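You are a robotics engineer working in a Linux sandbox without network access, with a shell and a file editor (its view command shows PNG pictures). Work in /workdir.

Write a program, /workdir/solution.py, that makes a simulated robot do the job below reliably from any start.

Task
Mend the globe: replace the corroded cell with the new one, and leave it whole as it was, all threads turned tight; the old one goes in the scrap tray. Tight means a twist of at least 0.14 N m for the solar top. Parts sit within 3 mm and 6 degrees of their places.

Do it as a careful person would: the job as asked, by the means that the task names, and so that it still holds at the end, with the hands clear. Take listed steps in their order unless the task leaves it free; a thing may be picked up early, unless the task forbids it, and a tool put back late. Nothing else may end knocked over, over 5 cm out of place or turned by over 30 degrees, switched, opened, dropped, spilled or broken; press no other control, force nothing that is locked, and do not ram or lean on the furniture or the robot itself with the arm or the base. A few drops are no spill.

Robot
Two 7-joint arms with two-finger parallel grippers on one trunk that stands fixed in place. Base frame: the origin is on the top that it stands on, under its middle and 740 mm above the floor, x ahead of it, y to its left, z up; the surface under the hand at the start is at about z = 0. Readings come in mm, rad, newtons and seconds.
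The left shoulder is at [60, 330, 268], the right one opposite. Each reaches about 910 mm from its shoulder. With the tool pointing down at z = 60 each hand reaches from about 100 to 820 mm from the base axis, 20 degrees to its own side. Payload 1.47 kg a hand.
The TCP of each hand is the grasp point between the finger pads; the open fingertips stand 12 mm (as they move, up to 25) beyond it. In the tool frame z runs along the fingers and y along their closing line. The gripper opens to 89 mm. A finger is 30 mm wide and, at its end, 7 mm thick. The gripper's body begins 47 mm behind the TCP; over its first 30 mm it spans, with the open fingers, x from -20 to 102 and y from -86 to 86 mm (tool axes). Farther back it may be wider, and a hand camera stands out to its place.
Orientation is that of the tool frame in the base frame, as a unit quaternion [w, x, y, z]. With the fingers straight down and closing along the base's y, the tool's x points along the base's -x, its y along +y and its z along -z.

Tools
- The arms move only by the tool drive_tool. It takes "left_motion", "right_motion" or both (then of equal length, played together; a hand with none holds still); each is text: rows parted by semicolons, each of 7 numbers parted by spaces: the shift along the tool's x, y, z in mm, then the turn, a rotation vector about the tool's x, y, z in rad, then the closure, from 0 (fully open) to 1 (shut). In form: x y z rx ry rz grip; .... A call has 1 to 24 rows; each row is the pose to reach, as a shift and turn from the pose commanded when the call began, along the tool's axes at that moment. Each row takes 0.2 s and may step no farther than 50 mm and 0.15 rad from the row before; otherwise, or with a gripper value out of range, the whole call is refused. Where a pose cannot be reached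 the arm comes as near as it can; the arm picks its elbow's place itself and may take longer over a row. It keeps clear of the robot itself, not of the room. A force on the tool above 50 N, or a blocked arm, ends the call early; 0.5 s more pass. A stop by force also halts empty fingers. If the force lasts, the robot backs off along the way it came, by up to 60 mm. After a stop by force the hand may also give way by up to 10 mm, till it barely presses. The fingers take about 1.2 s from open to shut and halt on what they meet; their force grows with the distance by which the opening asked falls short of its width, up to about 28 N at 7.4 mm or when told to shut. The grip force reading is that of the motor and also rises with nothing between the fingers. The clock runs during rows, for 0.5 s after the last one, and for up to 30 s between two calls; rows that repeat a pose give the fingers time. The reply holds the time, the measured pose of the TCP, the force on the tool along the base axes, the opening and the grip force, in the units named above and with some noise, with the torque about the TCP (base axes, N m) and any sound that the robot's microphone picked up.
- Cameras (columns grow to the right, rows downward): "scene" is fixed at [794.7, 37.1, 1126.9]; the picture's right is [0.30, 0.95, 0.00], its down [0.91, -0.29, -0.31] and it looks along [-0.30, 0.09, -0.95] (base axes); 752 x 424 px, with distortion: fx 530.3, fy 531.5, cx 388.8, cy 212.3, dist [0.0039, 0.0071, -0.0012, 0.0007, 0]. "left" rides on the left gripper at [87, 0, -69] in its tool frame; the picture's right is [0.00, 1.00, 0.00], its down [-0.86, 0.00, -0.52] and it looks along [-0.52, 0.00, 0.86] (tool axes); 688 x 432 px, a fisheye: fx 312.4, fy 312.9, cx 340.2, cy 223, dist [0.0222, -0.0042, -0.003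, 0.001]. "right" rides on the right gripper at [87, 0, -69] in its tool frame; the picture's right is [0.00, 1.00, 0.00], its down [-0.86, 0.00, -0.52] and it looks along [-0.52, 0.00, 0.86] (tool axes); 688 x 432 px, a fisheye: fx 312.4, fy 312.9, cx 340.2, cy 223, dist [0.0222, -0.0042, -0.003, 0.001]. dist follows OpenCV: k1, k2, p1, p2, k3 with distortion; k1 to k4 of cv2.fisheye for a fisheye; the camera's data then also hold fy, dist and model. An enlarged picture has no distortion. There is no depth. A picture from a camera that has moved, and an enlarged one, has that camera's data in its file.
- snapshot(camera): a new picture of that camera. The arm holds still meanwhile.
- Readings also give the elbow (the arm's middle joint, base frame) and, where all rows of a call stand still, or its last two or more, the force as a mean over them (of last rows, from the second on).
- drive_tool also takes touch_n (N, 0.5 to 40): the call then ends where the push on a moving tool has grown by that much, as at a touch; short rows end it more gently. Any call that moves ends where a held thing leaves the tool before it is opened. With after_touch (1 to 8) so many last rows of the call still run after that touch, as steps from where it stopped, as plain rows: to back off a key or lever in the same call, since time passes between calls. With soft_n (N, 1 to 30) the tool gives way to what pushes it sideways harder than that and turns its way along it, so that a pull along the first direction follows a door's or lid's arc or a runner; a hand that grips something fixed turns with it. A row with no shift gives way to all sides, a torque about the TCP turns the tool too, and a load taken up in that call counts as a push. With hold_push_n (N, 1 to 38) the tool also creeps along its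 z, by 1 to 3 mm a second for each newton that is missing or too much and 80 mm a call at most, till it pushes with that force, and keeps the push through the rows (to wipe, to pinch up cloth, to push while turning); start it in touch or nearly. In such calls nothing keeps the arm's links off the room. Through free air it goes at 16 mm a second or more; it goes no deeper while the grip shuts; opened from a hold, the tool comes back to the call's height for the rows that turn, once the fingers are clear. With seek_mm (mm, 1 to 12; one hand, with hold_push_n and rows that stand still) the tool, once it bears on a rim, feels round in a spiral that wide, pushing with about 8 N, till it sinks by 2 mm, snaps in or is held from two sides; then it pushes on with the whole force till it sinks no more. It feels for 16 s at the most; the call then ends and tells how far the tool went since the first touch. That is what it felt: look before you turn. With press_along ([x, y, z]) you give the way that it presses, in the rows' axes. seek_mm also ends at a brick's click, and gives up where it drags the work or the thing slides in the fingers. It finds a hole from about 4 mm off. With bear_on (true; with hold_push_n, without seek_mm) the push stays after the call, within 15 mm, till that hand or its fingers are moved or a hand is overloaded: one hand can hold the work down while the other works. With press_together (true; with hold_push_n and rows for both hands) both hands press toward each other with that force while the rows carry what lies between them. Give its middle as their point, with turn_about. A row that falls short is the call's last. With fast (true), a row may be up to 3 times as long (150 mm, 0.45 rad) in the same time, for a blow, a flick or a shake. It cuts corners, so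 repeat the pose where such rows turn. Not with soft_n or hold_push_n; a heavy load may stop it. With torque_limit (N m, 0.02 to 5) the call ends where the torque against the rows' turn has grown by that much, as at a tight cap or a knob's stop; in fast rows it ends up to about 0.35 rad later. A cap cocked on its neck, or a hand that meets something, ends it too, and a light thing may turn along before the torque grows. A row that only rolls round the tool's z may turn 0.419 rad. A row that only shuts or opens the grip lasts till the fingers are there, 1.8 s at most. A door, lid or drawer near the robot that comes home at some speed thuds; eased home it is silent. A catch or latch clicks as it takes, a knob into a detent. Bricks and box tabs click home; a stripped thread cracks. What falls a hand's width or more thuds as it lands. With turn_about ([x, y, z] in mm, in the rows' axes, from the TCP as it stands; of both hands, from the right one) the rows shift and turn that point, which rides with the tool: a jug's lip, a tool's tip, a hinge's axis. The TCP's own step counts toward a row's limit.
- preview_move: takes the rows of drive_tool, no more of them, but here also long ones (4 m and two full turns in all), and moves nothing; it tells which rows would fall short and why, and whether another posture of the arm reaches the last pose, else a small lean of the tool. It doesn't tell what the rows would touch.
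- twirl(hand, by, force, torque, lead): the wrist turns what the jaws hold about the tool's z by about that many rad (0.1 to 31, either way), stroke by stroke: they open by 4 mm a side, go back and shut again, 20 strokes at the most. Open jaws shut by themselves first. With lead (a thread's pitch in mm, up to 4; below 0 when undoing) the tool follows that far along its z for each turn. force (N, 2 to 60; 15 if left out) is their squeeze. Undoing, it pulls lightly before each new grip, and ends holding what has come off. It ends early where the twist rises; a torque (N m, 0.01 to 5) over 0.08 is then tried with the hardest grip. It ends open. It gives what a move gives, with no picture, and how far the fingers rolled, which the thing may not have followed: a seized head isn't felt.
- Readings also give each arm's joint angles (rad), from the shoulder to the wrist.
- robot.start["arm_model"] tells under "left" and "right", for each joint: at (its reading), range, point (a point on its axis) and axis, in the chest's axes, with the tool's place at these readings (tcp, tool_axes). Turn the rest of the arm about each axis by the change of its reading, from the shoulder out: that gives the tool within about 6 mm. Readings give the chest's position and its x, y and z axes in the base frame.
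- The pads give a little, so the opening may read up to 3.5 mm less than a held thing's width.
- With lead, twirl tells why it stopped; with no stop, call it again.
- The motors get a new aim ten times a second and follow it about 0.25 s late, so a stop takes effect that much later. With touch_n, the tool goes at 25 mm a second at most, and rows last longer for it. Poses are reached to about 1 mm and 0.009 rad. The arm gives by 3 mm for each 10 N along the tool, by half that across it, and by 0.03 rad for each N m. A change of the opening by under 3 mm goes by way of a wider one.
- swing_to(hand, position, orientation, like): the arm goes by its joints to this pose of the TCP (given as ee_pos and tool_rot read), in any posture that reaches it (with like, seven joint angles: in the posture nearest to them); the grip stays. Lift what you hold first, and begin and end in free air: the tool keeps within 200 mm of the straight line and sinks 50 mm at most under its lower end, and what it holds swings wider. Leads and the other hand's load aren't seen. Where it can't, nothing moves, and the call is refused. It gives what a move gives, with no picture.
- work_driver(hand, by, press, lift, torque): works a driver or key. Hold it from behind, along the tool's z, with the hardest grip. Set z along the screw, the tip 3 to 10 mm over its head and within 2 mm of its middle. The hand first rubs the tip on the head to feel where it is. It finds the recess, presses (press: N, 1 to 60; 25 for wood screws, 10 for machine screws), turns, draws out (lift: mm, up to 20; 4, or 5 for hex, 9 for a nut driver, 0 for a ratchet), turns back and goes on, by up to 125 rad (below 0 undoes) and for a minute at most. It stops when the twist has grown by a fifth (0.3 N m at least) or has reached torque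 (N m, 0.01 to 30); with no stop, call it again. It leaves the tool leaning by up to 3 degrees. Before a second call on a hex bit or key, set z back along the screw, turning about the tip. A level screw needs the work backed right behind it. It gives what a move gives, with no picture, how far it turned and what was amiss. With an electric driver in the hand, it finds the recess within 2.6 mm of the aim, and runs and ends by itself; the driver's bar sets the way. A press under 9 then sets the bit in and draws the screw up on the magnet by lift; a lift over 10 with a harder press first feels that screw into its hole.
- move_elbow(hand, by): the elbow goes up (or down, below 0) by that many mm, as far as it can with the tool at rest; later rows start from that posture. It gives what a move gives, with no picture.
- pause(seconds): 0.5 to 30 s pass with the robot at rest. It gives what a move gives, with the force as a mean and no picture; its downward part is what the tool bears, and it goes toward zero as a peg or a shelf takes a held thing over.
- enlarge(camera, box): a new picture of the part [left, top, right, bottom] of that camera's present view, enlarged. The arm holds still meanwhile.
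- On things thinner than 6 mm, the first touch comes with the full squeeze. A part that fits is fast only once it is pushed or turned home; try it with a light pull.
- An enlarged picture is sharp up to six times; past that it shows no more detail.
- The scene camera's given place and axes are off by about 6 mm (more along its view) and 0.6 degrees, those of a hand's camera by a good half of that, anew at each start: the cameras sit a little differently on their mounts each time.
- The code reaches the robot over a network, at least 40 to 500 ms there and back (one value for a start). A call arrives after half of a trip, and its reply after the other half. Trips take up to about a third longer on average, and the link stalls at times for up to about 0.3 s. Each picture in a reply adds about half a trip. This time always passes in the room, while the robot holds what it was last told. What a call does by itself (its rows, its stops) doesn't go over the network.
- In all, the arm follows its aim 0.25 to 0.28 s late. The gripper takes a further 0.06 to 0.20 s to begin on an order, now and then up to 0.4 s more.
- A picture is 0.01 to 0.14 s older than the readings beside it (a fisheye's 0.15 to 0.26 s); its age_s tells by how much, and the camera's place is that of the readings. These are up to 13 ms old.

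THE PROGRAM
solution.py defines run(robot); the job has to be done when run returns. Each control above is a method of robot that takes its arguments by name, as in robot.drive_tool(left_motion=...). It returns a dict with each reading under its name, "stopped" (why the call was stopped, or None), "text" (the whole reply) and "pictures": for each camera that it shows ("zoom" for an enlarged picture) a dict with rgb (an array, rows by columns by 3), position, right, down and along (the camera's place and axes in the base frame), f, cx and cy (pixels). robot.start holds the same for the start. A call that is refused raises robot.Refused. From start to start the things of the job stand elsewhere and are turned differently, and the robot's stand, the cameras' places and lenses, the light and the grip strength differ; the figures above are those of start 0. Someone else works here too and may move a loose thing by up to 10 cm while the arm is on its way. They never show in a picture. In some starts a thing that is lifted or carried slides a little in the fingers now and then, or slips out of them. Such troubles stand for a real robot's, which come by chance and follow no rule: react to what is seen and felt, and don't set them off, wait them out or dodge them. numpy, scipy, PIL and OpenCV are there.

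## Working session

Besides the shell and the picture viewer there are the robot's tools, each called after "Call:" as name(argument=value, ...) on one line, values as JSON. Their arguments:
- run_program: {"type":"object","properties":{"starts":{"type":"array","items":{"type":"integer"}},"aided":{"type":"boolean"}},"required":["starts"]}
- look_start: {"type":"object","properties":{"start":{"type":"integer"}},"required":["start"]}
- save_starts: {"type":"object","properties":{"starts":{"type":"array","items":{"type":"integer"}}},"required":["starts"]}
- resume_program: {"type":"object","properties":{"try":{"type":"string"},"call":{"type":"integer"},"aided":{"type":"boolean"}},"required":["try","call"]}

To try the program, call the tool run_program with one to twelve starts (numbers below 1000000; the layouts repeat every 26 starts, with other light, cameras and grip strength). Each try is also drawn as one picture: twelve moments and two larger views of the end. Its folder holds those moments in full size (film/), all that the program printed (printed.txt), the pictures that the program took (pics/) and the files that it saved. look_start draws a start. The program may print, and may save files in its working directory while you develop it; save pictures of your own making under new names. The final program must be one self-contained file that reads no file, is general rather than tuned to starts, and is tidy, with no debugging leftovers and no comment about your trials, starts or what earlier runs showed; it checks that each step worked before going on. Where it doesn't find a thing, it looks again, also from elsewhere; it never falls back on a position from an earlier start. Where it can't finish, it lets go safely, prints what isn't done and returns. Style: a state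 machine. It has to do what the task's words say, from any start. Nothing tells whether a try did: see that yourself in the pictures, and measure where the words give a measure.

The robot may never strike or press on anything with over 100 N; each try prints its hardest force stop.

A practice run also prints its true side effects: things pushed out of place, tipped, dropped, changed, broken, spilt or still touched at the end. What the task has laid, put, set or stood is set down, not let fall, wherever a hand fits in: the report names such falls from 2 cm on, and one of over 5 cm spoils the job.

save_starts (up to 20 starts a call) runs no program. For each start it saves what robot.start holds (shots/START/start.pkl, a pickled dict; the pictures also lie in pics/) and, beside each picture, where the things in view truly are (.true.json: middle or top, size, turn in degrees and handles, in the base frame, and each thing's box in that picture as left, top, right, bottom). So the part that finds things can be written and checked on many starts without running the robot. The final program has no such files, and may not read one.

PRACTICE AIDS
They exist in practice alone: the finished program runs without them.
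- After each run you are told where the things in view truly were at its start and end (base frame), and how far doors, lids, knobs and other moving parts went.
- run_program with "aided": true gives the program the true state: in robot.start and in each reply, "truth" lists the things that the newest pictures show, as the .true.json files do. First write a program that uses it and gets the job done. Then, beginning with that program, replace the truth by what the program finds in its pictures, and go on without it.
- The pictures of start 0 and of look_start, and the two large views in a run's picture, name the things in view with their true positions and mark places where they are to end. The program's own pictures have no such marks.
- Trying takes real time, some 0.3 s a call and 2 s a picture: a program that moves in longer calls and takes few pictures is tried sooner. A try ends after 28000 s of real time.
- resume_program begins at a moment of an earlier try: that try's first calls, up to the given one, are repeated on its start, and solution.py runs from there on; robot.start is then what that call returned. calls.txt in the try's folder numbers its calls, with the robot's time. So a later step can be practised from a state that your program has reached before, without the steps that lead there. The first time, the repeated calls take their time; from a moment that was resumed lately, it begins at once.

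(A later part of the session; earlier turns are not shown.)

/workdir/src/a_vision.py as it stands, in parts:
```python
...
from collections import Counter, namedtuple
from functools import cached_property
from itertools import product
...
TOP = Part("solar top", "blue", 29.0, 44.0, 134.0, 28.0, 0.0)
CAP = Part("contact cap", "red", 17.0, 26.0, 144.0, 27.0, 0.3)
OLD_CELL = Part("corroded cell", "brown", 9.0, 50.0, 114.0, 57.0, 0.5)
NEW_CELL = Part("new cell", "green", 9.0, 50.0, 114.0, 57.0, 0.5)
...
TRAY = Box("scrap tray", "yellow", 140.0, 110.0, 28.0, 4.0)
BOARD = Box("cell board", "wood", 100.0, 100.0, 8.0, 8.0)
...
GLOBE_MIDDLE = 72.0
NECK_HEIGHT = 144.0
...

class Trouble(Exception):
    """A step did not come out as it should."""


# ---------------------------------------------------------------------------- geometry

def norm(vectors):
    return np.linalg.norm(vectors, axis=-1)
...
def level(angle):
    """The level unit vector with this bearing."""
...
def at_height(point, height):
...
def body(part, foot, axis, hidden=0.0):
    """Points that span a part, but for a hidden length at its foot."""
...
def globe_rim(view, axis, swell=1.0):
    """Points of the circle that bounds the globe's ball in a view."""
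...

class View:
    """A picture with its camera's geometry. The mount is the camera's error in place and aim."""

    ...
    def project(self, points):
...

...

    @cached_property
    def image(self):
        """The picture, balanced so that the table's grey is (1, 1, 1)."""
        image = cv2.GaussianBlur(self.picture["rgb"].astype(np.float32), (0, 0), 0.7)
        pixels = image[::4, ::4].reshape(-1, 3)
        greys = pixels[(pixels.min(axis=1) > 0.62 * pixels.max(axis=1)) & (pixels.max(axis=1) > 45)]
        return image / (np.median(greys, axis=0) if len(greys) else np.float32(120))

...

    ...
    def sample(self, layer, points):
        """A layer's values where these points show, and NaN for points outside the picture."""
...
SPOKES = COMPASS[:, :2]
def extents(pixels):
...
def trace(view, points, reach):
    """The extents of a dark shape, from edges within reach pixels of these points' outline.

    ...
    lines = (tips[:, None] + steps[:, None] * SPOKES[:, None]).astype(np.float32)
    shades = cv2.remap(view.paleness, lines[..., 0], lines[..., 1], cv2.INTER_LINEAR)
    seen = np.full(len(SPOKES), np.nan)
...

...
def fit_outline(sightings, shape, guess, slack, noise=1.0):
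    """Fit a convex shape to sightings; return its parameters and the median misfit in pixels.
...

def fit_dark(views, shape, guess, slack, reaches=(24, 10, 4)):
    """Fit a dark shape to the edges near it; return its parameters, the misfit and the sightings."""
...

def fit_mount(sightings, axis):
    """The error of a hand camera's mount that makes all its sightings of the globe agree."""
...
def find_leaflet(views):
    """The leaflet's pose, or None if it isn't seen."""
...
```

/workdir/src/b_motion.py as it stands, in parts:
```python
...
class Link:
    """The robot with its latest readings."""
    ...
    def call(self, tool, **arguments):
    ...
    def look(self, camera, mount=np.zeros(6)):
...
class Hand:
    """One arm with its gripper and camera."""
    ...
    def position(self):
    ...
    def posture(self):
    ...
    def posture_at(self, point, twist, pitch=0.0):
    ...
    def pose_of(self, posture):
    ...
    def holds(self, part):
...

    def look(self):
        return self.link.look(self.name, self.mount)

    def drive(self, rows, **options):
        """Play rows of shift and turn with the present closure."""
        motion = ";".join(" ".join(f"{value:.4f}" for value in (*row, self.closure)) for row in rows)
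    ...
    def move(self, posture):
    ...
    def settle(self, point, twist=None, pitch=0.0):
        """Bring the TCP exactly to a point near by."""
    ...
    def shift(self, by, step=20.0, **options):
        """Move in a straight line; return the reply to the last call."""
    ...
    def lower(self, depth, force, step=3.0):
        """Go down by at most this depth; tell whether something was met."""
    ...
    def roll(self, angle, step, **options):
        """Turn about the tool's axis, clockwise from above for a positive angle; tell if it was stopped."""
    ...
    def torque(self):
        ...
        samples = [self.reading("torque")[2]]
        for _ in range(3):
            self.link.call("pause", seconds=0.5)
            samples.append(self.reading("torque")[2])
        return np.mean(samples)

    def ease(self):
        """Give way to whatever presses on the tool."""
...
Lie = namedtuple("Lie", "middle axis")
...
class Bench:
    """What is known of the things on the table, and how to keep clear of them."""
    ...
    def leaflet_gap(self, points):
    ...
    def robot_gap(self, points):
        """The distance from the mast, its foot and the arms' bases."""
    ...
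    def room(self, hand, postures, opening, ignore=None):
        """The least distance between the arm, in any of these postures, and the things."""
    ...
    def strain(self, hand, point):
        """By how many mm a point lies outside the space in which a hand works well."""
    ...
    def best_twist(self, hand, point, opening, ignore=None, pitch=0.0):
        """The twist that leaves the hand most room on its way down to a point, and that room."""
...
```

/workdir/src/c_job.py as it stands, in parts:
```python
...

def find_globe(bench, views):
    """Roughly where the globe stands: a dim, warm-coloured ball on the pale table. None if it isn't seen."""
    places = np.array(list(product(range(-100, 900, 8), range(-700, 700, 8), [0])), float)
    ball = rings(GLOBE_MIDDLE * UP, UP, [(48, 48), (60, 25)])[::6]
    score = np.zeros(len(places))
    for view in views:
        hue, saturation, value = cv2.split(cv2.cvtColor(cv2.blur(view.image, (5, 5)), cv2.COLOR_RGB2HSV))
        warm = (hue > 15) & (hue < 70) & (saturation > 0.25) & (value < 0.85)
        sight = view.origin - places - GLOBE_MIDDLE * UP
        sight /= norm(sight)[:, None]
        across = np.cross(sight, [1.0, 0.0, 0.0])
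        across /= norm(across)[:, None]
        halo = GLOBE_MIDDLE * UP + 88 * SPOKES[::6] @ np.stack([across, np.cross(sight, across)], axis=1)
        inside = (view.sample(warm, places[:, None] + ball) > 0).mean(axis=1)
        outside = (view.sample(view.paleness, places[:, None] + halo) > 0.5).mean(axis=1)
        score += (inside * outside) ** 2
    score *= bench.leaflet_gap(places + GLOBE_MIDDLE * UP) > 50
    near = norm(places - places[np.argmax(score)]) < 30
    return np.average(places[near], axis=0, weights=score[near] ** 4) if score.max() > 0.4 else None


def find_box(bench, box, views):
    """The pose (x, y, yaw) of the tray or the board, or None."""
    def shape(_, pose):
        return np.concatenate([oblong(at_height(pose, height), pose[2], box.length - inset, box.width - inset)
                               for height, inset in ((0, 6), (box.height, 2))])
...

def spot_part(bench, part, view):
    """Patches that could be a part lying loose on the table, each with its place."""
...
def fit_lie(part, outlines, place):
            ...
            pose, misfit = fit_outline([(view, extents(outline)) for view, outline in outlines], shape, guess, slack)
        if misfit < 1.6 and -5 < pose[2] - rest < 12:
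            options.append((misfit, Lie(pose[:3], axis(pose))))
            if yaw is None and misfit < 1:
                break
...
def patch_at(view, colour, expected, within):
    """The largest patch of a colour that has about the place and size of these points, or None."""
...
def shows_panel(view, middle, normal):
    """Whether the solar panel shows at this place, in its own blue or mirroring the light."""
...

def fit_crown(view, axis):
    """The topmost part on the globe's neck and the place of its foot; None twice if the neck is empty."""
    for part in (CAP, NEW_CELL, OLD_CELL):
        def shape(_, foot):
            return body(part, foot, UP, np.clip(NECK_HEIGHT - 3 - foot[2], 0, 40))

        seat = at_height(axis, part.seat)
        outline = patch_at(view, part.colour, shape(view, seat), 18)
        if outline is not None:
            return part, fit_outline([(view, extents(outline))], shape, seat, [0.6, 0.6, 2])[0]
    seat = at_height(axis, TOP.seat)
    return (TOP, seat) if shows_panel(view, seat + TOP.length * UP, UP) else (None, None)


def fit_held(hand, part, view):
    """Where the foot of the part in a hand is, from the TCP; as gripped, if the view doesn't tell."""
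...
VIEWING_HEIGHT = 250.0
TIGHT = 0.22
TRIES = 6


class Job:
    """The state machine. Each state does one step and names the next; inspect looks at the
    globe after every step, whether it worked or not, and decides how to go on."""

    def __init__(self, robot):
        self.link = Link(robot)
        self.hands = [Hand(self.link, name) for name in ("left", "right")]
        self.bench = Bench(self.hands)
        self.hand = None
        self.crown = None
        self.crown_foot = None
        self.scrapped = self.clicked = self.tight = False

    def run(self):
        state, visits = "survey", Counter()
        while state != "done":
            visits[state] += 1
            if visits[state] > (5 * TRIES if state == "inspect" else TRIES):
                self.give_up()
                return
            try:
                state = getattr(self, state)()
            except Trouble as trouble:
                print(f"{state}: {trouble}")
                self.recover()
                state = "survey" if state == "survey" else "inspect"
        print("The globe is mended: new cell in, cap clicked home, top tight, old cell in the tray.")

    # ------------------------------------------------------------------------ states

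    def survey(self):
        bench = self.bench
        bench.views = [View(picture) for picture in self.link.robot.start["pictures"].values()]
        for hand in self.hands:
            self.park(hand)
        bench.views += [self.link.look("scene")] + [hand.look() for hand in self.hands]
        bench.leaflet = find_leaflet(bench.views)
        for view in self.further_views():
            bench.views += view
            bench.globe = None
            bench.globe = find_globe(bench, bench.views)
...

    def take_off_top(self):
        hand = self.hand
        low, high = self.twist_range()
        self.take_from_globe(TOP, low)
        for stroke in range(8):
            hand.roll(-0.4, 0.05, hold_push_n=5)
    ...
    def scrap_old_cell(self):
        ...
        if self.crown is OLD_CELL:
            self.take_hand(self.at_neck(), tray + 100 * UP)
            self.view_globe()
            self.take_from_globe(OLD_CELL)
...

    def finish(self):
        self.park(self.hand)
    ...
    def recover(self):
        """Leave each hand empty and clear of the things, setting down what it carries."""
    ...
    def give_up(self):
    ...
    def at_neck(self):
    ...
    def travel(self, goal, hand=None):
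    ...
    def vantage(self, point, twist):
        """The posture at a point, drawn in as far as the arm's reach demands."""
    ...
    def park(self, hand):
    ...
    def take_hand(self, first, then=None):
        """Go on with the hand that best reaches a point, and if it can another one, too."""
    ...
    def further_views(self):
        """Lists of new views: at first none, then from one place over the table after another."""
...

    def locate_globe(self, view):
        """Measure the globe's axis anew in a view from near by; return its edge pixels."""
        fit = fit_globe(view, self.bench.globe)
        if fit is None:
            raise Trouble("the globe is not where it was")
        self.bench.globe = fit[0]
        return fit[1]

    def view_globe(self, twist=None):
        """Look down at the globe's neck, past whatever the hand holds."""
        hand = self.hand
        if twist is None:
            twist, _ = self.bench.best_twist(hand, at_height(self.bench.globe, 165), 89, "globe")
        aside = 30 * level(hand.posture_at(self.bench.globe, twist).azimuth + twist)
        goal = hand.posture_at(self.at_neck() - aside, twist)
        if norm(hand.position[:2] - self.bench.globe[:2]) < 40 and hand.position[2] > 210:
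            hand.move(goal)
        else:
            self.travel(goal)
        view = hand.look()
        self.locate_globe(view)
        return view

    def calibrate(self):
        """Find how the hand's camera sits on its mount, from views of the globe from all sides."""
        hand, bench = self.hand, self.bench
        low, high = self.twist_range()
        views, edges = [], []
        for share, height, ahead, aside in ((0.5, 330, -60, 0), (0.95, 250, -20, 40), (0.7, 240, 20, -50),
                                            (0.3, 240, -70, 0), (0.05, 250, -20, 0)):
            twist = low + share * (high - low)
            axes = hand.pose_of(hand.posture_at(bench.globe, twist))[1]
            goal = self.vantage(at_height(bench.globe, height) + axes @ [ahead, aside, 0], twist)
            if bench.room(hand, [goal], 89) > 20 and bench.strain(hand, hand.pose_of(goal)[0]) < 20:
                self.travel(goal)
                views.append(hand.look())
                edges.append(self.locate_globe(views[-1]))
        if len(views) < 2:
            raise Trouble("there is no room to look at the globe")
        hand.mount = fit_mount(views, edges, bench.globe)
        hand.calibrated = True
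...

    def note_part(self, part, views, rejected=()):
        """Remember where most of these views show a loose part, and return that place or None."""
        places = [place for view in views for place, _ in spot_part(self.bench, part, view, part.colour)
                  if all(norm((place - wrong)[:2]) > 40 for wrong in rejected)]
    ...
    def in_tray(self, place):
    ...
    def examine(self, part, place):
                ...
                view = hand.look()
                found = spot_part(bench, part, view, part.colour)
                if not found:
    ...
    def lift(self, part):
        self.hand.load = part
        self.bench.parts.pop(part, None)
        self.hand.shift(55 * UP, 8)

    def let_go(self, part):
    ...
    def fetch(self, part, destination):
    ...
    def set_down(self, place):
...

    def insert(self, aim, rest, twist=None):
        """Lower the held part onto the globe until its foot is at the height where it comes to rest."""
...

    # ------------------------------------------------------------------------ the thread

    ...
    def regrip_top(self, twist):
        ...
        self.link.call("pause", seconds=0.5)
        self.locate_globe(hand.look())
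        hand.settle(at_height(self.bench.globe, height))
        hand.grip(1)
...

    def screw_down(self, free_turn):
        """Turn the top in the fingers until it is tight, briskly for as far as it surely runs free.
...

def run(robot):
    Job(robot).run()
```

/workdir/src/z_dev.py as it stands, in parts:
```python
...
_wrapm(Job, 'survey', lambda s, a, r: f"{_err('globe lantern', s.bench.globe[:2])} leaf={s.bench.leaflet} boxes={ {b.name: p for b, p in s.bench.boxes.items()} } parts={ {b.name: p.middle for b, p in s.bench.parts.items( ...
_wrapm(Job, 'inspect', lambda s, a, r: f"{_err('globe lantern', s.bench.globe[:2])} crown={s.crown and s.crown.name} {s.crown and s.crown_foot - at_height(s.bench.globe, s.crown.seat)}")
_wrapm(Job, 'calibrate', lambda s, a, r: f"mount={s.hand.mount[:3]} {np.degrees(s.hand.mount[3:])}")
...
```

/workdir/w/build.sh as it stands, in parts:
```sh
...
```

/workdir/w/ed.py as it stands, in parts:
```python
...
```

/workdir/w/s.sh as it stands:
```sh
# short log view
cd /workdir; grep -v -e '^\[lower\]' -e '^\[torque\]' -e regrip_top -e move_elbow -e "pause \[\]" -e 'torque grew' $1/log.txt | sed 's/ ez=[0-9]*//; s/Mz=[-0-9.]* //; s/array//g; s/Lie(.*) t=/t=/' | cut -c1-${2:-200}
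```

```bash
cd /workdir && cat > /tmp/e1.py <<'EOF'
import sys; sys.path.insert(0,'w')
from ed import *
sub(A,'''class Trouble(Exception):
    """A step did not come out as it should."""
''','''class Trouble(Exception):
    """A step did not come out as it should."""


class Astray(Trouble):
    """The globe or the scrap tray is not where it was seen."""
''')
between(A,'def fit_dark(','def fit_mount(','''def fit_dark(views, shape, guess, slack, reaches=(24, 10, 4), screen=None):
    """Fit a dark shape to the edges near it; return its parameters, the misfit and the sightings.

    screen(parameters) gives the points of something that may hide a stretch of its outline.
    """
    best = np.array(guess, float)
    for reach in reaches:
        sightings = [(view, trace(view, shape(view, best), reach)) for view in views]
        for view, seen in sightings if screen else []:
            seen[extents(view.project(screen(best))) > extents(view.project(shape(view, best))) - 2] = np.nan
        if min(np.isfinite(seen).sum() for _, seen in sightings) < 15:
            return best, np.inf, sightings
        best, misfit = fit_outline(sightings, shape, best, slack, reach / 4)
    return best, misfit, sightings


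def fit_globe(view, axis, doubt):
    """The globe's axis, the misfit and the sighting in a view from near by.

    The doubt is by how many mm the camera may be nearer or farther than it is said to be.
    """
    def shape(_, p):
        return globe_rim(view, p, 1 + p[2] / 250)

    def top(p):
        return body(TOP, at_height(p, TOP.seat), UP)

    best, misfit, (sighting,) = fit_dark([view], shape, [*axis[:2], 0], [40, 40, doubt], (40, 20, 9, 4), top)
    return at_height(best, 0), misfit, sighting


''')
sub(B,'''    def look(self):
        return self.link.look(self.name, self.mount)
''','''    def look(self):
        """A view from the hand, once it has come to rest."""
        self.link.call("pause", seconds=0.5)
        return self.link.look(self.name, self.mount)
''')
between(C,'def fit_crown(','def fit_held(','''def fit_crown(view, axis):
    """The cap or cell that shows on the globe's neck, and whether it is in its seat; else None, False."""
    for part in (CAP, NEW_CELL, OLD_CELL):
        def shape(_, foot):
            return body(part, foot, UP, np.clip(NECK_HEIGHT - 3 - foot[2], 0, 40))

        seat = at_height(axis, part.seat)
        outline = patch_at(view, part.colour, shape(view, seat), 18)
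        if outline is not None:
            foot, _ = fit_outline([(view, extents(outline))], shape, seat, [0.6, 0.6, 2])
            return part, abs(foot[2] - part.seat) < 6
    return None, False


''')
between(C,'class Job:','    def take_off_top(','''class Job:
    """The state machine. Each state does one step and names the next; inspect looks at the
    globe after every step, whether it worked or not, and decides how to go on."""

    def __init__(self, robot):
        self.link = Link(robot)
        self.hands = [Hand(self.link, name) for name in ("left", "right")]
        self.bench = Bench(self.hands)
        self.hand = None
        self.crown = TOP
        self.scrapped = self.clicked = self.tight = False

    def run(self):
        state, visits = "survey", Counter()
        while state != "done":
            visits[state] += state != "inspect"
            if visits[state] > TRIES:
                self.give_up()
                return
            try:
                state = getattr(self, state)()
            except Trouble as trouble:
                print(f"{state}: {trouble}")
                self.recover()
                state = "survey" if state in ("survey", "inspect") or isinstance(trouble, Astray) else "inspect"
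        print("The globe is mended: new cell in, cap clicked home, top tight, old cell in the tray.")

    # ------------------------------------------------------------------------ states

    def survey(self):
        bench = self.bench
        first = not bench.views
        bench.views = [View(picture) for picture in self.link.robot.start["pictures"].values() if first]
        for hand in self.hands:
            self.park(hand)
        bench.views += [self.link.look("scene")] + [hand.look() for hand in self.hands]
        if bench.leaflet is None:
            bench.leaflet = find_leaflet(bench.views)
        for views in self.further_views():
            bench.views += views
            globe = find_globe(bench, bench.views)
            if globe is not None:
                bench.globe = globe
                poses = {box: find_box(bench, box, bench.views) for box in (TRAY, BOARD)}
                bench.boxes = {box: pose for box, pose in poses.items() if pose is not None}
                if TRAY in bench.boxes and (first or views):
                    self.note_part(NEW_CELL, bench.views)
                    return "inspect"
        raise Astray("the globe or the scrap tray is nowhere to be seen")

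    def inspect(self):
        bench = self.bench
        self.take_hand(self.at_neck(), None if self.hand else at_height(bench.boxes[TRAY], 100))
        view = self.view_globe()
        covered = self.crown is TOP
        self.crown, seated = fit_crown(view, bench.globe)
        if self.crown is None and TOP not in bench.parts:
            if covered or shows_panel(view, at_height(bench.globe, TOP.seat + TOP.length), UP):
                self.crown = TOP
                return "finish" if self.tight else "take_off_top"
        self.tight = False
        if self.crown is CAP:
            return "put_on_top" if self.clicked and seated else "pull_off_cap"
        self.clicked = False
        if self.crown is OLD_CELL or not self.scrapped:
            return "scrap_old_cell"
        return "press_on_cap" if seated else "put_in_new_cell"

''')
sub(C,'''        low, high = self.twist_range()
        self.take_from_globe(TOP, low)
''','''        low, high = self.twist_range()
        self.take_from_globe(TOP, low)
''')
between(C,'        for _ in range(3):\n            self.travel(self.vantage(tray','    def finish(','''        self.set_down(self.view_tray())
        self.scrapped = self.in_tray(self.note_part(OLD_CELL, [self.hand.look()]))
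        return "inspect"

    def put_in_new_cell(self):
        if self.crown is NEW_CELL:
            self.take_from_globe(NEW_CELL)
            self.lift(NEW_CELL)
        else:
            self.fetch(NEW_CELL, self.at_neck())
        self.insert(NEW_CELL.seat, snag=NECK_HEIGHT)
        self.let_go(NEW_CELL)
        return "inspect"

    def press_on_cap(self):
        self.fetch(CAP, self.at_neck())
        self.insert(CAP.seat + 1, snag=NEW_CELL.seat + NEW_CELL.length)
        for force in (18, 26):
            self.clicked = self.clicked or "snap" in self.hand.shift(-14 * UP, 1, touch_n=force)["text"]
            if self.clicked:
                break
        self.let_go(CAP)
        return "inspect"

    def put_on_top(self):
        self.fetch(TOP, self.at_neck())
        self.insert(THREAD_START, snag=NECK_HEIGHT, twist=self.twist_range()[1])
        self.hand.load, self.crown = None, TOP
        self.tight = self.screw_down()
        self.let_go(TOP)
        return "inspect"

''')
sub(C,'''            self.take_hand(self.at_neck(), tray + 100 * UP)
            self.view_globe()''','''            self.take_hand(self.at_neck(), tray + 100 * UP)
            self.view_globe()''')
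sub(C,'TIGHT = 0.22\n','THREAD_START = 138.5\nTIGHT = 0.22\n')
between(C,'    def locate_globe(','    def note_part(','''    def locate_globe(self, view):
        """Measure the globe's axis anew in a view from near by, and return the sighting."""
        bench, doubt = self.bench, 0.3 if self.hand.calibrated else 5
        axis, misfit, sighting = fit_globe(view, bench.globe, doubt)
        if misfit > 1.5:
            elsewhere = find_globe(bench, [view])
            if elsewhere is not None:
                axis, misfit, sighting = fit_globe(view, elsewhere, doubt)
        if misfit > 2.5:
            raise Astray("the globe is not where it was")
        bench.globe = axis
        return sighting

    def view_globe(self, twist=None):
        """Look down at the globe's neck, past whatever the hand holds."""
        hand, bench = self.hand, self.bench
        if twist is None:
            twist, _ = bench.best_twist(hand, at_height(bench.globe, 165), 89, "globe")
        for _ in range(3):
            before = bench.globe
            goal = hand.posture_at(self.at_neck() - 30 * level(hand.posture_at(before, 0).azimuth + twist), twist)
            if norm((hand.position - before)[:2]) < 40 and hand.position[2] > 210:
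                hand.move(goal)
            else:
                self.travel(goal)
            view = hand.look()
            self.locate_globe(view)
            if norm(bench.globe - before) < 12:
                return view
        raise Astray("the globe does not stay in its place")

    def view_tray(self):
        """Look down at the scrap tray, and return the middle of its floor."""
        bench = self.bench
        for _ in range(3):
            before = at_height(bench.boxes[TRAY], TRAY.floor)
            self.travel(self.vantage(before + 170 * UP, bench.best_twist(self.hand, before + 60 * UP, 45)[0]))
            pose = find_box(bench, TRAY, [self.hand.look()])
            if pose is None:
                break
            bench.boxes[TRAY] = pose
            if norm(pose[:2] - before[:2]) < 20:
                return at_height(pose, TRAY.floor)
        raise Astray("the scrap tray is not where it was")

    def calibrate(self):
        """Find how the hand's camera sits on its mount, from views of the globe from all sides."""
        hand, bench = self.hand, self.bench
        sightings = []
        for share, height, ahead, aside in ((0.5, 320, -20, 0), (0.95, 250, -25, 35), (0.7, 245, 0, -45),
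                                            (0.3, 245, -45, 0), (0.05, 250, -25, 0)):
            twist = np.interp(share, (0, 1), self.twist_range())
            axes = hand.pose_of(hand.posture_at(bench.globe, twist))[1]
            goal = self.vantage(at_height(bench.globe, height) + axes @ [ahead, aside, 0], twist)
            if bench.room(hand, [goal], 89) > 20 and bench.strain(hand, hand.pose_of(goal)[0]) < 20:
                self.travel(goal)
                with suppress(Astray):
                    sightings.append(self.locate_globe(hand.look()))
        if len(sightings) < 3:
            raise Astray("the globe does not show from near by")
        hand.mount = fit_mount(sightings, bench.globe)
        hand.calibrated = True
        bench.views += [view for view, _ in sightings]

''')
sub(A,'from functools','from contextlib import suppress\nfrom functools')
sub(C,'spot_part(self.bench, part, view, part.colour)','spot_part(self.bench, part, view)')
sub(C,'spot_part(bench, part, view, part.colour)','spot_part(bench, part, view)')
sub(C,'''        self.hand.load = part
        self.bench.parts.pop(part, None)
''','''        self.hand.load = part
        self.crown = None if self.crown is part else self.crown
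        self.bench.parts.pop(part, None)
''')
between(C,'    def insert(','    # ------------------------------------------------------------------------ the thread','''    def insert(self, rest, snag, twist=None):
        """Lower the held part onto the globe until its foot is at the height where it comes to rest.

        If it is held up at the height of a rim on which it can snag, feel round for the way in.
        """
        hand, part = self.hand, self.hand.load
        foot = fit_held(hand, part, self.view_globe(twist))
        point = at_height(self.bench.globe, rest) - foot
        hand.settle(point + 55 * UP)
        hand.settle(point + 45 * UP)
        if not hand.lower(54, 3, step=2.5):
            raise Trouble(f"the {part.name} met nothing on the globe")
        if hand.position[2] + foot[2] > snag - 9:
            found = hand.drive([np.zeros(6)] * 4, hold_push_n=6, seek_mm=4)["stopped"]
            hand.ease()
            if found:
                hand.lower(max(hand.position[2] - point[2], 0) + 5, 3, step=2)
            if not found or hand.position[2] > point[2] + 9:
                raise Trouble(f"the {part.name} does not go into its place")

''')
sub(C,'''        self.link.call("pause", seconds=0.5)
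        self.locate_globe(hand.look())
''','''        self.locate_globe(hand.look())
''')
between(C,'    def screw_down(','def run(robot)','''    def screw_down(self):
        """Turn the top in the fingers home; tell whether it is tight at the end of its thread.

        Once it resists, it is turned in small steps, with a push that keeps the globe from turning along.
        """
        hand = self.hand
        low, high = self.twist_range()
        turn, small_steps, hard_steps = 0.0, 0, 0
        while turn < 22:
            if hand.posture.twist < low + (0.1 if small_steps else 0.8):
                self.regrip_top(high)
            before = hand.posture.twist
            if small_steps:
                hand.roll(0.06, 0.02, hold_push_n=9)
                torque = hand.torque()
                small_steps = 4 if torque > 0.09 else small_steps - 1
                hard_steps += torque > 0.17
                if torque > TIGHT or hard_steps > 5:
                    return turn > FREE_TURN
            else:
                angle = min(before - low - 0.5, 2.8)
                step, limit = (0.28, 0.15) if turn + angle < FREE_TURN else (0.12, 0.08)
                if hand.roll(angle, step, hold_push_n=5, torque_limit=limit) or hand.torque() > 0.08:
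                    small_steps = 4
            turn += max(before - hand.posture.twist, 0.05)
        return False


''')
sub(C,'TIGHT = 0.22\n','FREE_TURN = 7.0\nTIGHT = 0.22\n')
sub(C,'''        if misfit < 1.6 and -5 < pose[2] - rest < 12:
            options.append((misfit, Lie(pose[:3], axis(pose))))
''','''        if misfit < 1.6 and -5 < pose[2] - rest < 16:
            floor = BOARD.floor if pose[2] - rest > 5.5 else 0
            options.append((misfit, Lie(at_height(pose, rest + floor), axis(pose))))
''')
between(D,"_wrapm(Job, 'inspect'","def run(robot)",'''_wrapm(Job, 'inspect', lambda s, a, r: f"{_err('globe lantern', s.bench.globe[:2])} g={s.bench.globe[:2]} crown={s.crown and s.crown.name}")
_wrapm(Job, 'calibrate', lambda s, a, r: f"mount={s.hand.mount[:3]} {np.degrees(s.hand.mount[3:])}")
_wrapm(Job, 'examine', lambda s, a, r: f"{_err(a[0].name, r and r.middle)} {r and (r.middle, r.axis)}")
for _n in ('close_on', 'insert', 'set_down', 'regrip_top', 'comes_free', 'screw_down', 'recover', 'view_tray'): _wrapm(Job, _n)
for _n in ('lower', 'torque', 'roll'): _wrapm(Hand, _n)
_fh = fit_held
def fit_held(hand, part, view):
    r = _fh(hand, part, view); t = _tr(part.name)
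    log('   held', part.name, hand.axes.T @ r, '' if t is None else f"true {hand.axes.T @ (t - part.length / 2 * UP - hand.position)} tilt {_T[part.name]['tilt']}"); return r
_fg = fit_globe
def fit_globe(*a):
    r = _fg(*a)
    if r[1] > 1: log('   globe misfit', r[0], round(r[1], 2), np.isfinite(r[2][1]).sum())
    return r
''')
EOF
python /tmp/e1.py && sed -i "s/-e regrip_top/-e '^\\\\[roll\\\\]' -e regrip_top/" w/s.sh && cat w/s.sh && sed -i 's/p,f=V.fit_crown(v,a); x+=.*/p,f=V.fit_crown(v,a); x+=f" crown {p and p.name} {f}"/' w/t_fit.py && python w/t_fit.py runs/015_start0 runs/015_start16 runs/015_start24 && sh w/build.sh dev
```

```text
# short log view
cd /workdir; grep -v -e '^\[lower\]' -e '^\[torque\]' -e '^\[roll\]' -e regrip_top -e move_elbow -e "pause \[\]" -e 'torque grew' $1/log.txt | sed 's/ ez=[0-9]*//; s/Mz=[-0-9.]* //; s/array//g; s/Lie(.*) t=/t=/' | cut -c1-${2:-200}
== runs/015_start0
left [-0.87 -0.94 -1.34] [ 0.1  -0.19 -0.07] [0.26 0.34 2.   0.26 2.51]
right [ 0.14 -2.25  2.54] [0.2  0.36 0.14] [0.24 1.91 2.29 0.24 0.13]
inspect          globe [ 0.1  -1.72] 0.2 53 crown None False
take_off_top     globe [-1.46  0.88] 0.3 41
take_off_top     globe [-1.    0.37] 0.2 41
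inspect          globe [-25.43   4.09] 1.8 24 crown None False
inspect          globe [ 1.06 -0.09] 0.2 53 crown corroded cell True
scrap_old_cell   globe [ 1.   -0.47] 0.2 53
inspect          globe [-27.85  -2.4 ] 2.0 22 crown None False
   examine new cell (array([-0.46, -0.63,  0.  ]), array([0., 0., 1.])) 0.0
put_in_new_cell  globe [-0.81 -0.69] 0.2 52 held new cell [-0.42  0.22  1.52]
inspect          globe [-0.77 -0.87] 0.2 54 crown new cell True
   examine contact cap (array([-1.2 , -0.91, -0.  ]), array([0., 0., 1.])) 0.0
press_on_cap     globe [-0.24 -0.47] 0.2 54 held contact cap [-0.57  0.14  1.39]
inspect          globe [-0.67 -1.07] 0.2 53 crown contact cap True
   examine solar top (array([-0.55, -0.77, -0.  ]), array([0., 0., 1.])) 0.1
put_on_top       globe [-25.01   2.73] 2.5 25 held solar top [-1.9  -0.29  0.46]
put_on_top       globe [ 0.01 -0.08] 0.8 37
put_on_top       globe [ 0.85 -1.34] 0.4 38
inspect          globe [-0.27 -0.23] 0.2 53 crown None False
== runs/015_start16
right [-0.84  0.72 11.  ] [ 0.03  0.11 -0.19] [1.09 2.04 1.91 0.18 0.26]
inspect          globe [-0.69  0.61] 0.3 54 crown None False
take_off_top     globe [ 1.4  -0.82] 0.5 41
take_off_top     globe [ 1.69 -0.37] 0.4 41
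inspect          globe [-0.95 -0.79] 0.2 55 crown contact cap True
inspect          globe [-0.86 -0.49] 0.3 54 crown corroded cell True
scrap_old_cell   globe [-0.66  0.5 ] 0.3 54
inspect          globe [-0.4   0.98] 0.2 54 crown None False
   examine new cell (array([-0.87,  1.01, -0.  ]), array([0., 0., 1.])) 0.0
put_in_new_cell  globe [0.11 1.27] 0.3 55 held new cell [-0.71  0.08  1.8 ]
inspect          globe [-26.02   0.15] 1.8 22 crown None False
   examine new cell (array([-1.56, -0.6 , -0.  ]), array([0., 0., 1.])) 0.0
put_in_new_cell  globe [0.16 1.21] 0.4 52 held new cell [-1.58 -0.36  0.71]
inspect          globe [-0.27  0.81] 0.3 54 crown new cell True
   examine contact cap (array([-1.05,  0.5 ,  0.  ]), array([0., 0., 1.])) 0.0
press_on_cap     globe [-27.5   -0.34] 2.8 24 held contact cap [-1.19 -0.53 -1.  ]
inspect          globe [-26.09  -2.46] 2.3 27 crown None False
   examine solar top (array([-0.05,  0.46, -0.  ]), array([0., 0., 1.])) 0.1
put_on_top       globe [-0.26 -1.31] 0.3 54 held solar top [-1.88 -0.61  0.56]
put_on_top       globe [ 0.37 -0.61] 0.4 38
put_on_top       globe [ 0.24 -0.88] 0.5 38
inspect          globe [-0.42  0.07] 0.3 55 crown None False
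inspect          globe [ 0.16 -0.9 ] 0.3 55 crown None False
inspect          globe [ 0.28 -0.93] 0.3 54 crown None False
== runs/015_start24
left [ 1.61 -1.15 -4.22] [-0.05 -0.16  0.11] [0.26 0.43 0.55 0.19 3.33]
right [ 1.72 -1.55 -2.35] [ 0.04 -0.22 -0.14] [0.23 2.21 0.63 0.29 0.15]
inspect          globe [-28.75  -0.54] 2.9 25 crown None False
take_off_top     globe [0.17 0.17] 0.6 40
take_off_top     globe [ 0.63 -0.28] 0.6 41
inspect          globe [ 0.81 -0.32] 0.2 52 crown contact cap True
inspect          globe [-25.34  -5.73] 2.1 27 crown None False
scrap_old_cell   globe [0.04 0.26] 0.3 53
inspect          globe [0.79 0.3 ] 0.3 52 crown None False
   examine new cell (array([-1.16, -0.77,  8.01]), array([0., 0., 1.])) 0.1
put_in_new_cell  globe [-24.29   3.72] 2.0 22 held new cell [-0.85 -0.    2.98]
inspect          globe [-24.55   5.96] 1.9 24 crown None False
   examine contact cap (array([ 0.12, -1.21,  0.  ]), array([0., 0., 1.])) 0.0
inspect          globe [-27.72  -1.47] 2.0 25 crown None False
   examine contact cap (array([-0.99, -1.04, -0.  ]), array([0., 0., 1.])) 0.0
press_on_cap     globe [ 0.38 -0.17] 0.2 52 held contact cap [-0.59 -0.2   0.7 ]
inspect          globe [-26.93  -0.25] 2.5 30 crown None False
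   examine solar top (array([ 0.18, -0.96, -0.  ]), array([0., 0., 1.])) 0.2
put_on_top       globe [0.24 0.94] 0.3 53 held solar top [-0.3   0.13  0.07]
put_on_top       globe [0.93 1.18] 0.4 37
put_on_top       globe [ 0.77 -0.99] 0.5 37
inspect          globe [-0.1  -0.32] 0.3 53 crown None False
1408 solution.py
```

```bash
cd /workdir && cat > /tmp/v1.py <<'EOF'
import sys; sys.path.insert(0,'w')
from dv import *
L=looks('runs/015_start0'); ims=[]
sel=[l for l in L if l['cam']=='right' and 'calibrate' in l['who']][1:3]+[l for l in L if l['cam']=='right' and 'inspect' in l['who'] and 'calibrate' not in l['who']][1:3]
for l in sel:
    v=V.View(l['pic']); c=tc(l,'globe lantern'); im=(np.clip(v.image[:,:,::-1],0,2)**.7*150).clip(0,255).astype(np.uint8).copy()
    best=np.r_[c[:2]+3,0]
    for reach,col in ((40,(0,0,255)),(9,(0,255,0))):
        pts=V.globe_rim(v,best); px=v.project(pts); seen=V.trace(v,pts,reach); tips=px[np.argmax(px@V.SPOKES.T,axis=0)]
        q=tips+(seen-V.extents(px))[:,None]*V.SPOKES
        for p in q[np.isfinite(seen)]: cv2.circle(im,tuple(p.round().astype(int)),2,col,-1)
    ims.append(im)
sheet(ims,2)
EOF
python /tmp/v1.py
```

```text
(no output)
```

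View /tmp/m1.png

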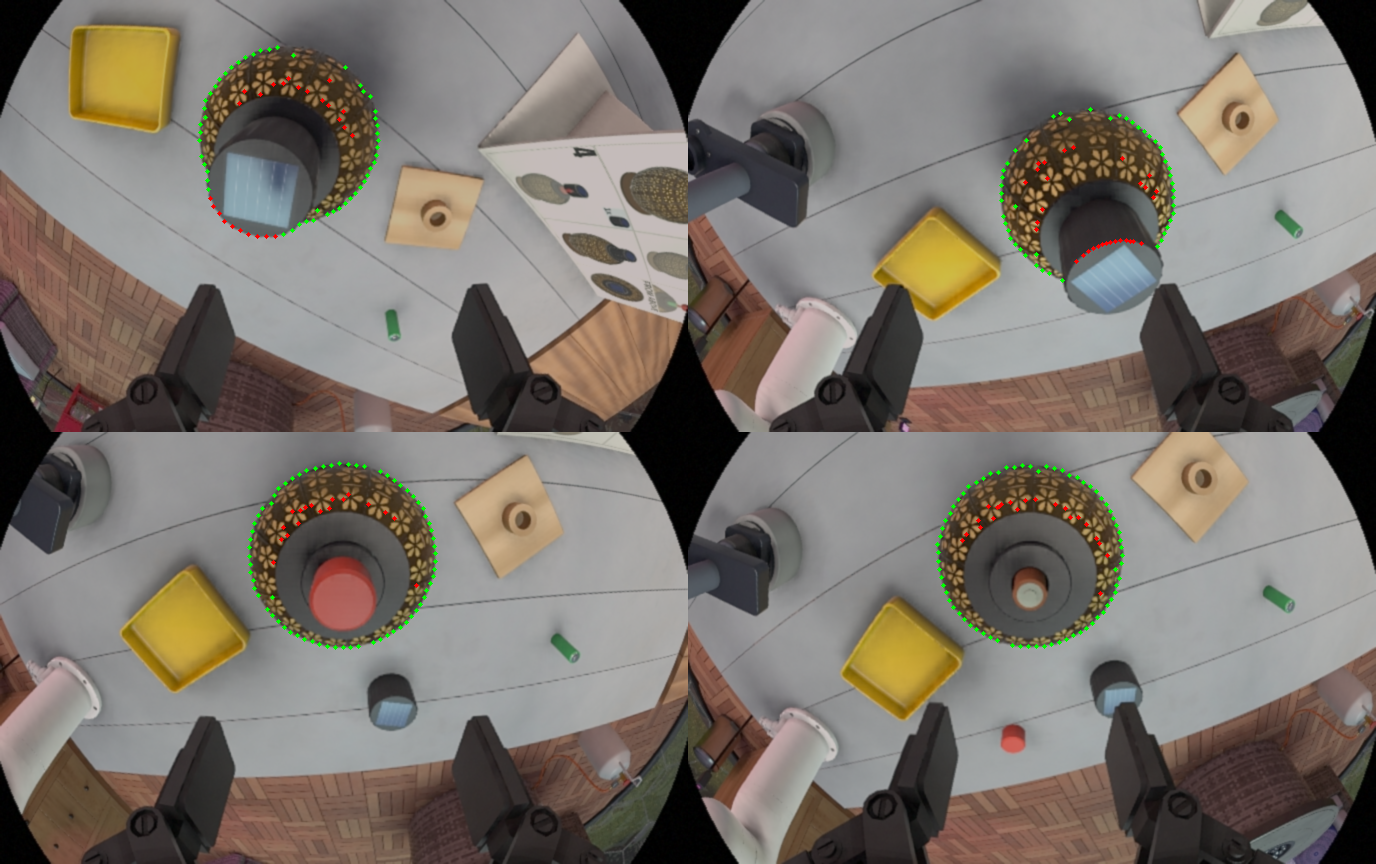

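```bash
cd /workdir && cat > /tmp/e1.py <<'EOF'
import sys; sys.path.insert(0,'w')
from ed import *
sub(A,'''    @cached_property
    def lit(self):''','''    @cached_property
    def silhouette(self):
        """The paleness without small bright spots, such as the petals on the globe."""
        return cv2.morphologyEx(self.paleness, cv2.MORPH_OPEN, cv2.getStructuringElement(cv2.MORPH_ELLIPSE, (13, 13)))

    @cached_property
    def lit(self):''')
sub(A,'cv2.remap(view.paleness,','cv2.remap(view.silhouette,')
EOF
python /tmp/e1.py; cat > w/t_glo.py <<'EOF'
import sys,time; sys.path.insert(0,'w')
from dv import *
rng=np.random.default_rng(0); E=[]; 
class H:
    def __init__(s,y=0): s.base=np.array([60,y,0.])
b=V.Bench([H(330),H(-330)])
for run in sys.argv[1:]:
    L=looks(run); M={}
    for cam in('left','right'):
        S=[];out=[]
        for l in [l for l in L if l['cam']==cam and 'calibrate' in l['who']][-5:]:
            c=tc(l,'globe lantern'); a,m,s=V.fit_globe(V.View(l['pic']),c+np.r_[rng.uniform(-20,20,2),0],5); S.append(s); out.append(m)
        if S: M[cam]=V.fit_mount(S,c); print(run[5:],cam,M[cam][:3],np.degrees(M[cam][3:]),np.array(out))
    e=[];fg=[]
    for l in L:
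        w=l['who']
        if l['cam'] not in M or 'calibrate' in w or not('view_globe' in w or 'regrip_top' in w): continue
        v=V.View(l['pic'],M[l['cam']]); c=tc(l,'globe lantern'); R=Rot(l)
        a,m,s=V.fit_globe(v,c+np.r_[rng.uniform(-15,15,2),0],.3); e.append([*((a-c)@R)[:2],m])
        if len(fg)<3: g=V.find_globe(b,[v]); fg.append(None if g is None else (g-c)[:2].round())
    if e: e=np.array(e); print('    mean',e.mean(0),'max',np.abs(e).max(0),len(e),'find',*fg)
EOF
cat >> w/dv.py <<'EOF'
from scipy.spatial.transform import Rotation
def Rot(l): return Rotation.from_quat(np.roll(l['now'][l['cam']+'_tool_rot'],-1)).as_matrix()
EOF
python w/t_glo.py runs/013* runs/014* runs/015_start{0,16,17,24}
```

```text
Traceback (most recent call last):
  File "/workdir/w/t_glo.py", line 11, in <module>
    for l in [l for l in L if l['cam']==cam and 'calibrate' in l['who']][-5:]:
                                                               ~^^^^^^^
KeyError: 'who'
```

```bash
cd /workdir && python w/t_glo.py runs/014* runs/015_start{0,16,17,24}
```

```text
014_start17 left [1.21 0.83 0.17] [ 0.38 -0.27  0.01] [0.44 0.3  0.51 0.26 0.26]
014_start17 right [ 2.18 -0.28  7.62] [-0.05 -0.01  0.18] [0.34 0.43 0.51 0.31 0.22]
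    mean [ 2.18 -4.04   inf] max [32.49 33.26   inf] 30 find None None None
015_start0 left [-1.13 -0.52 -1.09] [-0.04 -0.44  0.26] [0.44 0.28 0.63 0.24 0.24]
015_start0 right [ 0.32 -2.44  2.33] [ 0.26  0.45 -0.05] [0.28 0.32 0.37 0.24 0.17]
    mean [ 0.04 -0.25  0.26] max [1.48 1.66 0.42] 15 find None None None
015_start16 right [-0.49  1.48 11.29] [-0.11  0.13 -0.03] [0.22 0.29 0.23 0.14 0.22]
    mean [-0.39  0.21  0.3 ] max [1.2  1.38 0.47] 19 find [ 1. -2.] None None
015_start17 right [1.06 0.68 7.96] [-0.27 -0.28  0.05] [0.28 0.3  0.26 0.34 0.16]
    mean [-0.31  0.6   0.3 ] max [1.31 1.15 0.56] 17 find None None None
015_start24 left [ 1.71 -0.97 -4.24] [-0.07 -0.14  0.11] [0.33 0.48 0.38 0.24 0.22]
015_start24 right [ 2.11 -0.25 -1.86] [-0.19 -0.27  0.25] [0.17 0.33 0.42 0.26 0.18]
    mean [ 0.22 -0.04  0.32] max [0.71 1.2  0.64] 16 find None None None
```

```bash
cd /workdir && cat > /tmp/e1.py <<'EOF'
import sys; sys.path.insert(0,'w')
from ed import *
between(C,'def find_globe(','def find_box(','''def find_globe(bench, views):
    """Roughly where the globe stands: a dark, warm-coloured ball on the pale table. None if it isn't seen."""
    places = np.array(list(product(range(-100, 900, 8), range(-700, 700, 8), [GLOBE_MIDDLE])), float)
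    places = places[(bench.leaflet_gap(places) > 50) & (bench.robot_gap(places) > 50)]
    score = np.zeros(len(places))
    for view in views:
        hue, saturation, value = cv2.split(cv2.cvtColor(cv2.blur(view.image, (5, 5)), cv2.COLOR_RGB2HSV))
        dark = despeckled(value) < 0.6
        warm = (hue > 15) & (hue < 70) & (saturation > 0.2)
        sight = view.origin - places
        sight /= norm(sight)[:, None]
        across = np.cross(sight, [1.0, 0.0, 0.0])
        across /= norm(across)[:, None]
        circle = SPOKES[::4] @ np.stack([across, np.cross(sight, across)], axis=1)

        def share(layer, radius):
            return (view.sample(layer, places[:, None] + radius * circle) > 0).mean(axis=1)

        ball = share(dark, 62) * share(dark, 40) * np.minimum(2 * share(warm, 62), 1)
        score += (ball * share(~dark, 90) * np.minimum(2 * share(view.paleness > 0.6, 90), 1)) ** 2
    near = norm(places - places[np.argmax(score)]) < 30
    return at_height(np.average(places[near], axis=0, weights=score[near] ** 4), 0) if score.max() > 0.3 else None


''')
sub(A,'''        return cv2.morphologyEx(self.paleness, cv2.MORPH_OPEN, cv2.getStructuringElement(cv2.MORPH_ELLIPSE, (13, 13)))
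''','''        return despeckled(self.paleness)
''')
sub(A,'''        """The paleness without small bright spots, such as the petals on the globe."""
''','')
sub(A,'class View:','''def despeckled(layer):
    """A picture's layer without small bright spots, such as the petals on the globe."""
    return cv2.morphologyEx(layer, cv2.MORPH_OPEN, cv2.getStructuringElement(cv2.MORPH_ELLIPSE, (13, 13)))


class View:''')
EOF
python /tmp/e1.py; python w/t_glo.py runs/015_start{0,16,17,24} | grep find; (python w/t_sur.py 0 20 > /tmp/s1.txt &  python w/t_sur.py 20 40 > /tmp/s2.txt; wait); cat /tmp/s1.txt /tmp/s2.txt | cut -c1-150
```

```text
    mean [ 0.04 -0.25  0.26] max [1.47 1.66 0.43] 15 find [-5. -5.] [ 1. -3.] [ 2. -4.]
    mean [-0.4  0.2  0.3] max [1.21 1.37 0.48] 19 find [ 1. -2.] [-0. -6.] [ 0. -6.]
    mean [-0.3  0.6  0.3] max [1.33 1.15 0.54] 17 find [-4. -7.] [ 3. -5.] [ 3. -4.]
    mean [ 0.22 -0.05  0.32] max [0.7  1.18 0.65] 16 find [-0.  6.] [-4.  2.] [-6.  2.]
0 [2. 6.] [-3. -3.] [-4.  4.] [14. -5.] [ 0. -3.] [-3.  4.] | false [8, 4, 2] 1.4
1 [2. 3.] [ 33. -18.] [-3. -0.] [13. -4.] [-7.  2.] [-1.  2.] | false [2, 1, 0] 1.4
2 [1. 2.] [-8.  1.] [-3. -2.] [-2.  1.] [5. 5.] [ 3. -1.] | false [6, 1, 7] 1.3
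3 [-2. -5.] [-7.  1.] [-2. -1.] [-3. -5.] [ 3. -3.] | false [5, 3, 3] 1.5
4 [-2. -1.] [-2. -9.] [-0. -1.] [-5. -5.] [-6. -0.] [2. 5.] | false [10, 2, 2] 1.3
5 [ 0. 10.] [ 4. -2.] [504. 232.   1.] [-1. 11.] [-3.  1.] [4. 2.] | false [5, 3, 1] 1.4
6 [-10.   4.] [-4.  4.] [-4.  5.] [-5.  2.] | false [2, 2, 3] 1.4
7 [-21.  13.] [-2.  5.] [ 2. -2.] [-13.  12.] [-3.  0.] | false [12, 8, 5] 1.3
8 [ -7. -13.] [1. 6.] [ -3. -10.] [ -2. -11.] [4. 1.] [2. 1.] | false [3, 4, 11] 1.5
9 [-2.  2.] [-2. -0.] [-3.  4.] [-3.  1.] [-5.  1.] | false [3, 1, 0] 1.8
10 [ 4. -9.] [ 1. -5.] [-0.  2.] [ -3. -15.] [ 3. -2.] [ 2. -4.] | false [9, 2, 3] 1.3
11 [-13.  -0.] [-6. -7.] [-6. -4.] [ 0. -9.] [-10.  -3.] [-2. 15.] | false [8, 4, 0] 2.1
12 [ 5. 12.] [-608.  604.] [-5.  7.] [-2.  8.] [-2.  5.] [5. 8.] | false [0, 7, 9] 1.6
13 [ 1. 12.] [-23.   3.] [-9.  7.] [-19.   6.] [7. 7.] | false [4, 3, 1] 1.4
14 [18. 17.] [-7.  4.] [ 4. -1.] [-2.  6.] [ 4. -3.] [ 1. -3.] | false [3, 3, 6] 1.4
15 [-18.   6.] [89. -1.] [-13.   4.] [-16.   6.] [ 1. -6.] | false [8, 3, 7] 1.4
16 [-11.  -1.] [-7.  4.] [724. -85.   3.] [-21.  -8.] [ 1. -1.] [4. 9.] | false [6, 7, 6] 1.8
17 [3. 1.] None [-6. -4.] [-1.  7.] [-4. -4.] [ 8. 14.] | false [2, 1, 3] 1.5
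18 [-5.  7.] [4. 0.] [ 2. -2.] [-6. 12.] [ 3. -1.] [-0. -2.] | false [7, 6, 1] 1.8
19 [-1. -4.] [-2. -5.] [589. 208.   0.] [-21. -20.] [ 3. -4.] [-8.  2.] | false [5, 0, 5] 1.6
20 [22. 15.] [ 57. -15.] [ 1. -1.] [18. 12.] [-3.  1.] | false [9, 4, 2] 1.5
21 [-1.  2.] [-1. 17.] [770. -96.   0.] [ 4. 12.] [ 1. -1.] [-22. 768.] | false [12, 4, 2] 1.4
22 [-9. -2.] [  1. -14.] [ 733. -118.    0.] [21.  0.] [  6. -10.] [ 0. -1.] | false [7, 2, 5] 1.5
23 [ 1. -9.] [-8. -6.] [-7.  1.] [-229.  855.] [ 10. -17.] [-7.  1.] [ 3. -0.] | false [4, 3, 1] 1.2
24 [-15.  -7.] [ 4. -2.] [279. -43.   1.] [-27.  -6.] [15. -4.] | false [7, 8, 3] 1.2
25 [1. 5.] None [-2.  1.] [-1.  5.] [-1.  1.] [1. 7.] | false [5, 1, 0] 1.5
26 [0. 5.] [ 2. -1.] [3. 2.] [ -6. -14.] [-1.  2.] [5. 3.] | false [4, 2, 2] 1.7
27 [10.  9.] [6. 2.] [-4. -5.] [ 4. -3.] [-2.  5.] [-3. -5.] | false [6, 3, 1] 1.5
28 [4. 4.] [-5.  3.] [-1.  4.] [-0. -3.] [-11.   2.] [-3.  6.] | false [3, 2, 3] 1.7
29 [-7.  0.] [-20.   4.] [ 1. -0.] [-16.   0.] | false [6, 0, 7] 1.5
30 [ 3. -2.] [  4. -15.] [ 5. -7.] [12. -4.] [ 4. -6.] [2. 6.] | false [8, 2, 3] 1.2
31 [-6. 10.] [6. 3.] [506. 235.   1.] [-19.  -4.] [-1.  3.] [-5.  0.] | false [4, 3, 4] 1.8
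32 [3. 4.] [-2.  2.] [-2. -1.] [5. 4.] | false [4, 7, 8] 1.5
33 [0. 8.] [ 6. 10.] [ 2. -1.] [5. 6.] [-10.  -7.] | false [8, 4, 5] 1.5
34 None [-4. -2.] [20. -8.] [ 22. -10.] [ -7. -14.] [778. -48.] | false [8, 2, 9] 1.8
35 [-7.  6.] [-10.  11.] [-4. 13.] [0. 1.] [-6. -0.] | false [5, 4, 1] 1.8
36 [1. 7.] [-3. -8.] [-5. -3.] [-1.  4.] [-4. -4.] [-0.  6.] | false [9, 0, 1] 1.9
37 [-9. -0.] [-1.  3.] [-2.  0.] [  4. -10.] [-3.  2.] [ 4. 13.] | false [7, 4, 3] 1.5
38 [ 7. 12.] [ 46. -20.] [-2. -2.] [-9.  7.] [-1. -2.] [1. 9.] | false [11, 1, 5] 1.6
39 [-7.  4.] [-26.  12.] [-5.  1.] [-22.   5.] [-4. -3.] | false [4, 1, 2] 1.6
```

```bash
cd /workdir && sh w/build.sh dev
```

```text
1420 solution.py
```

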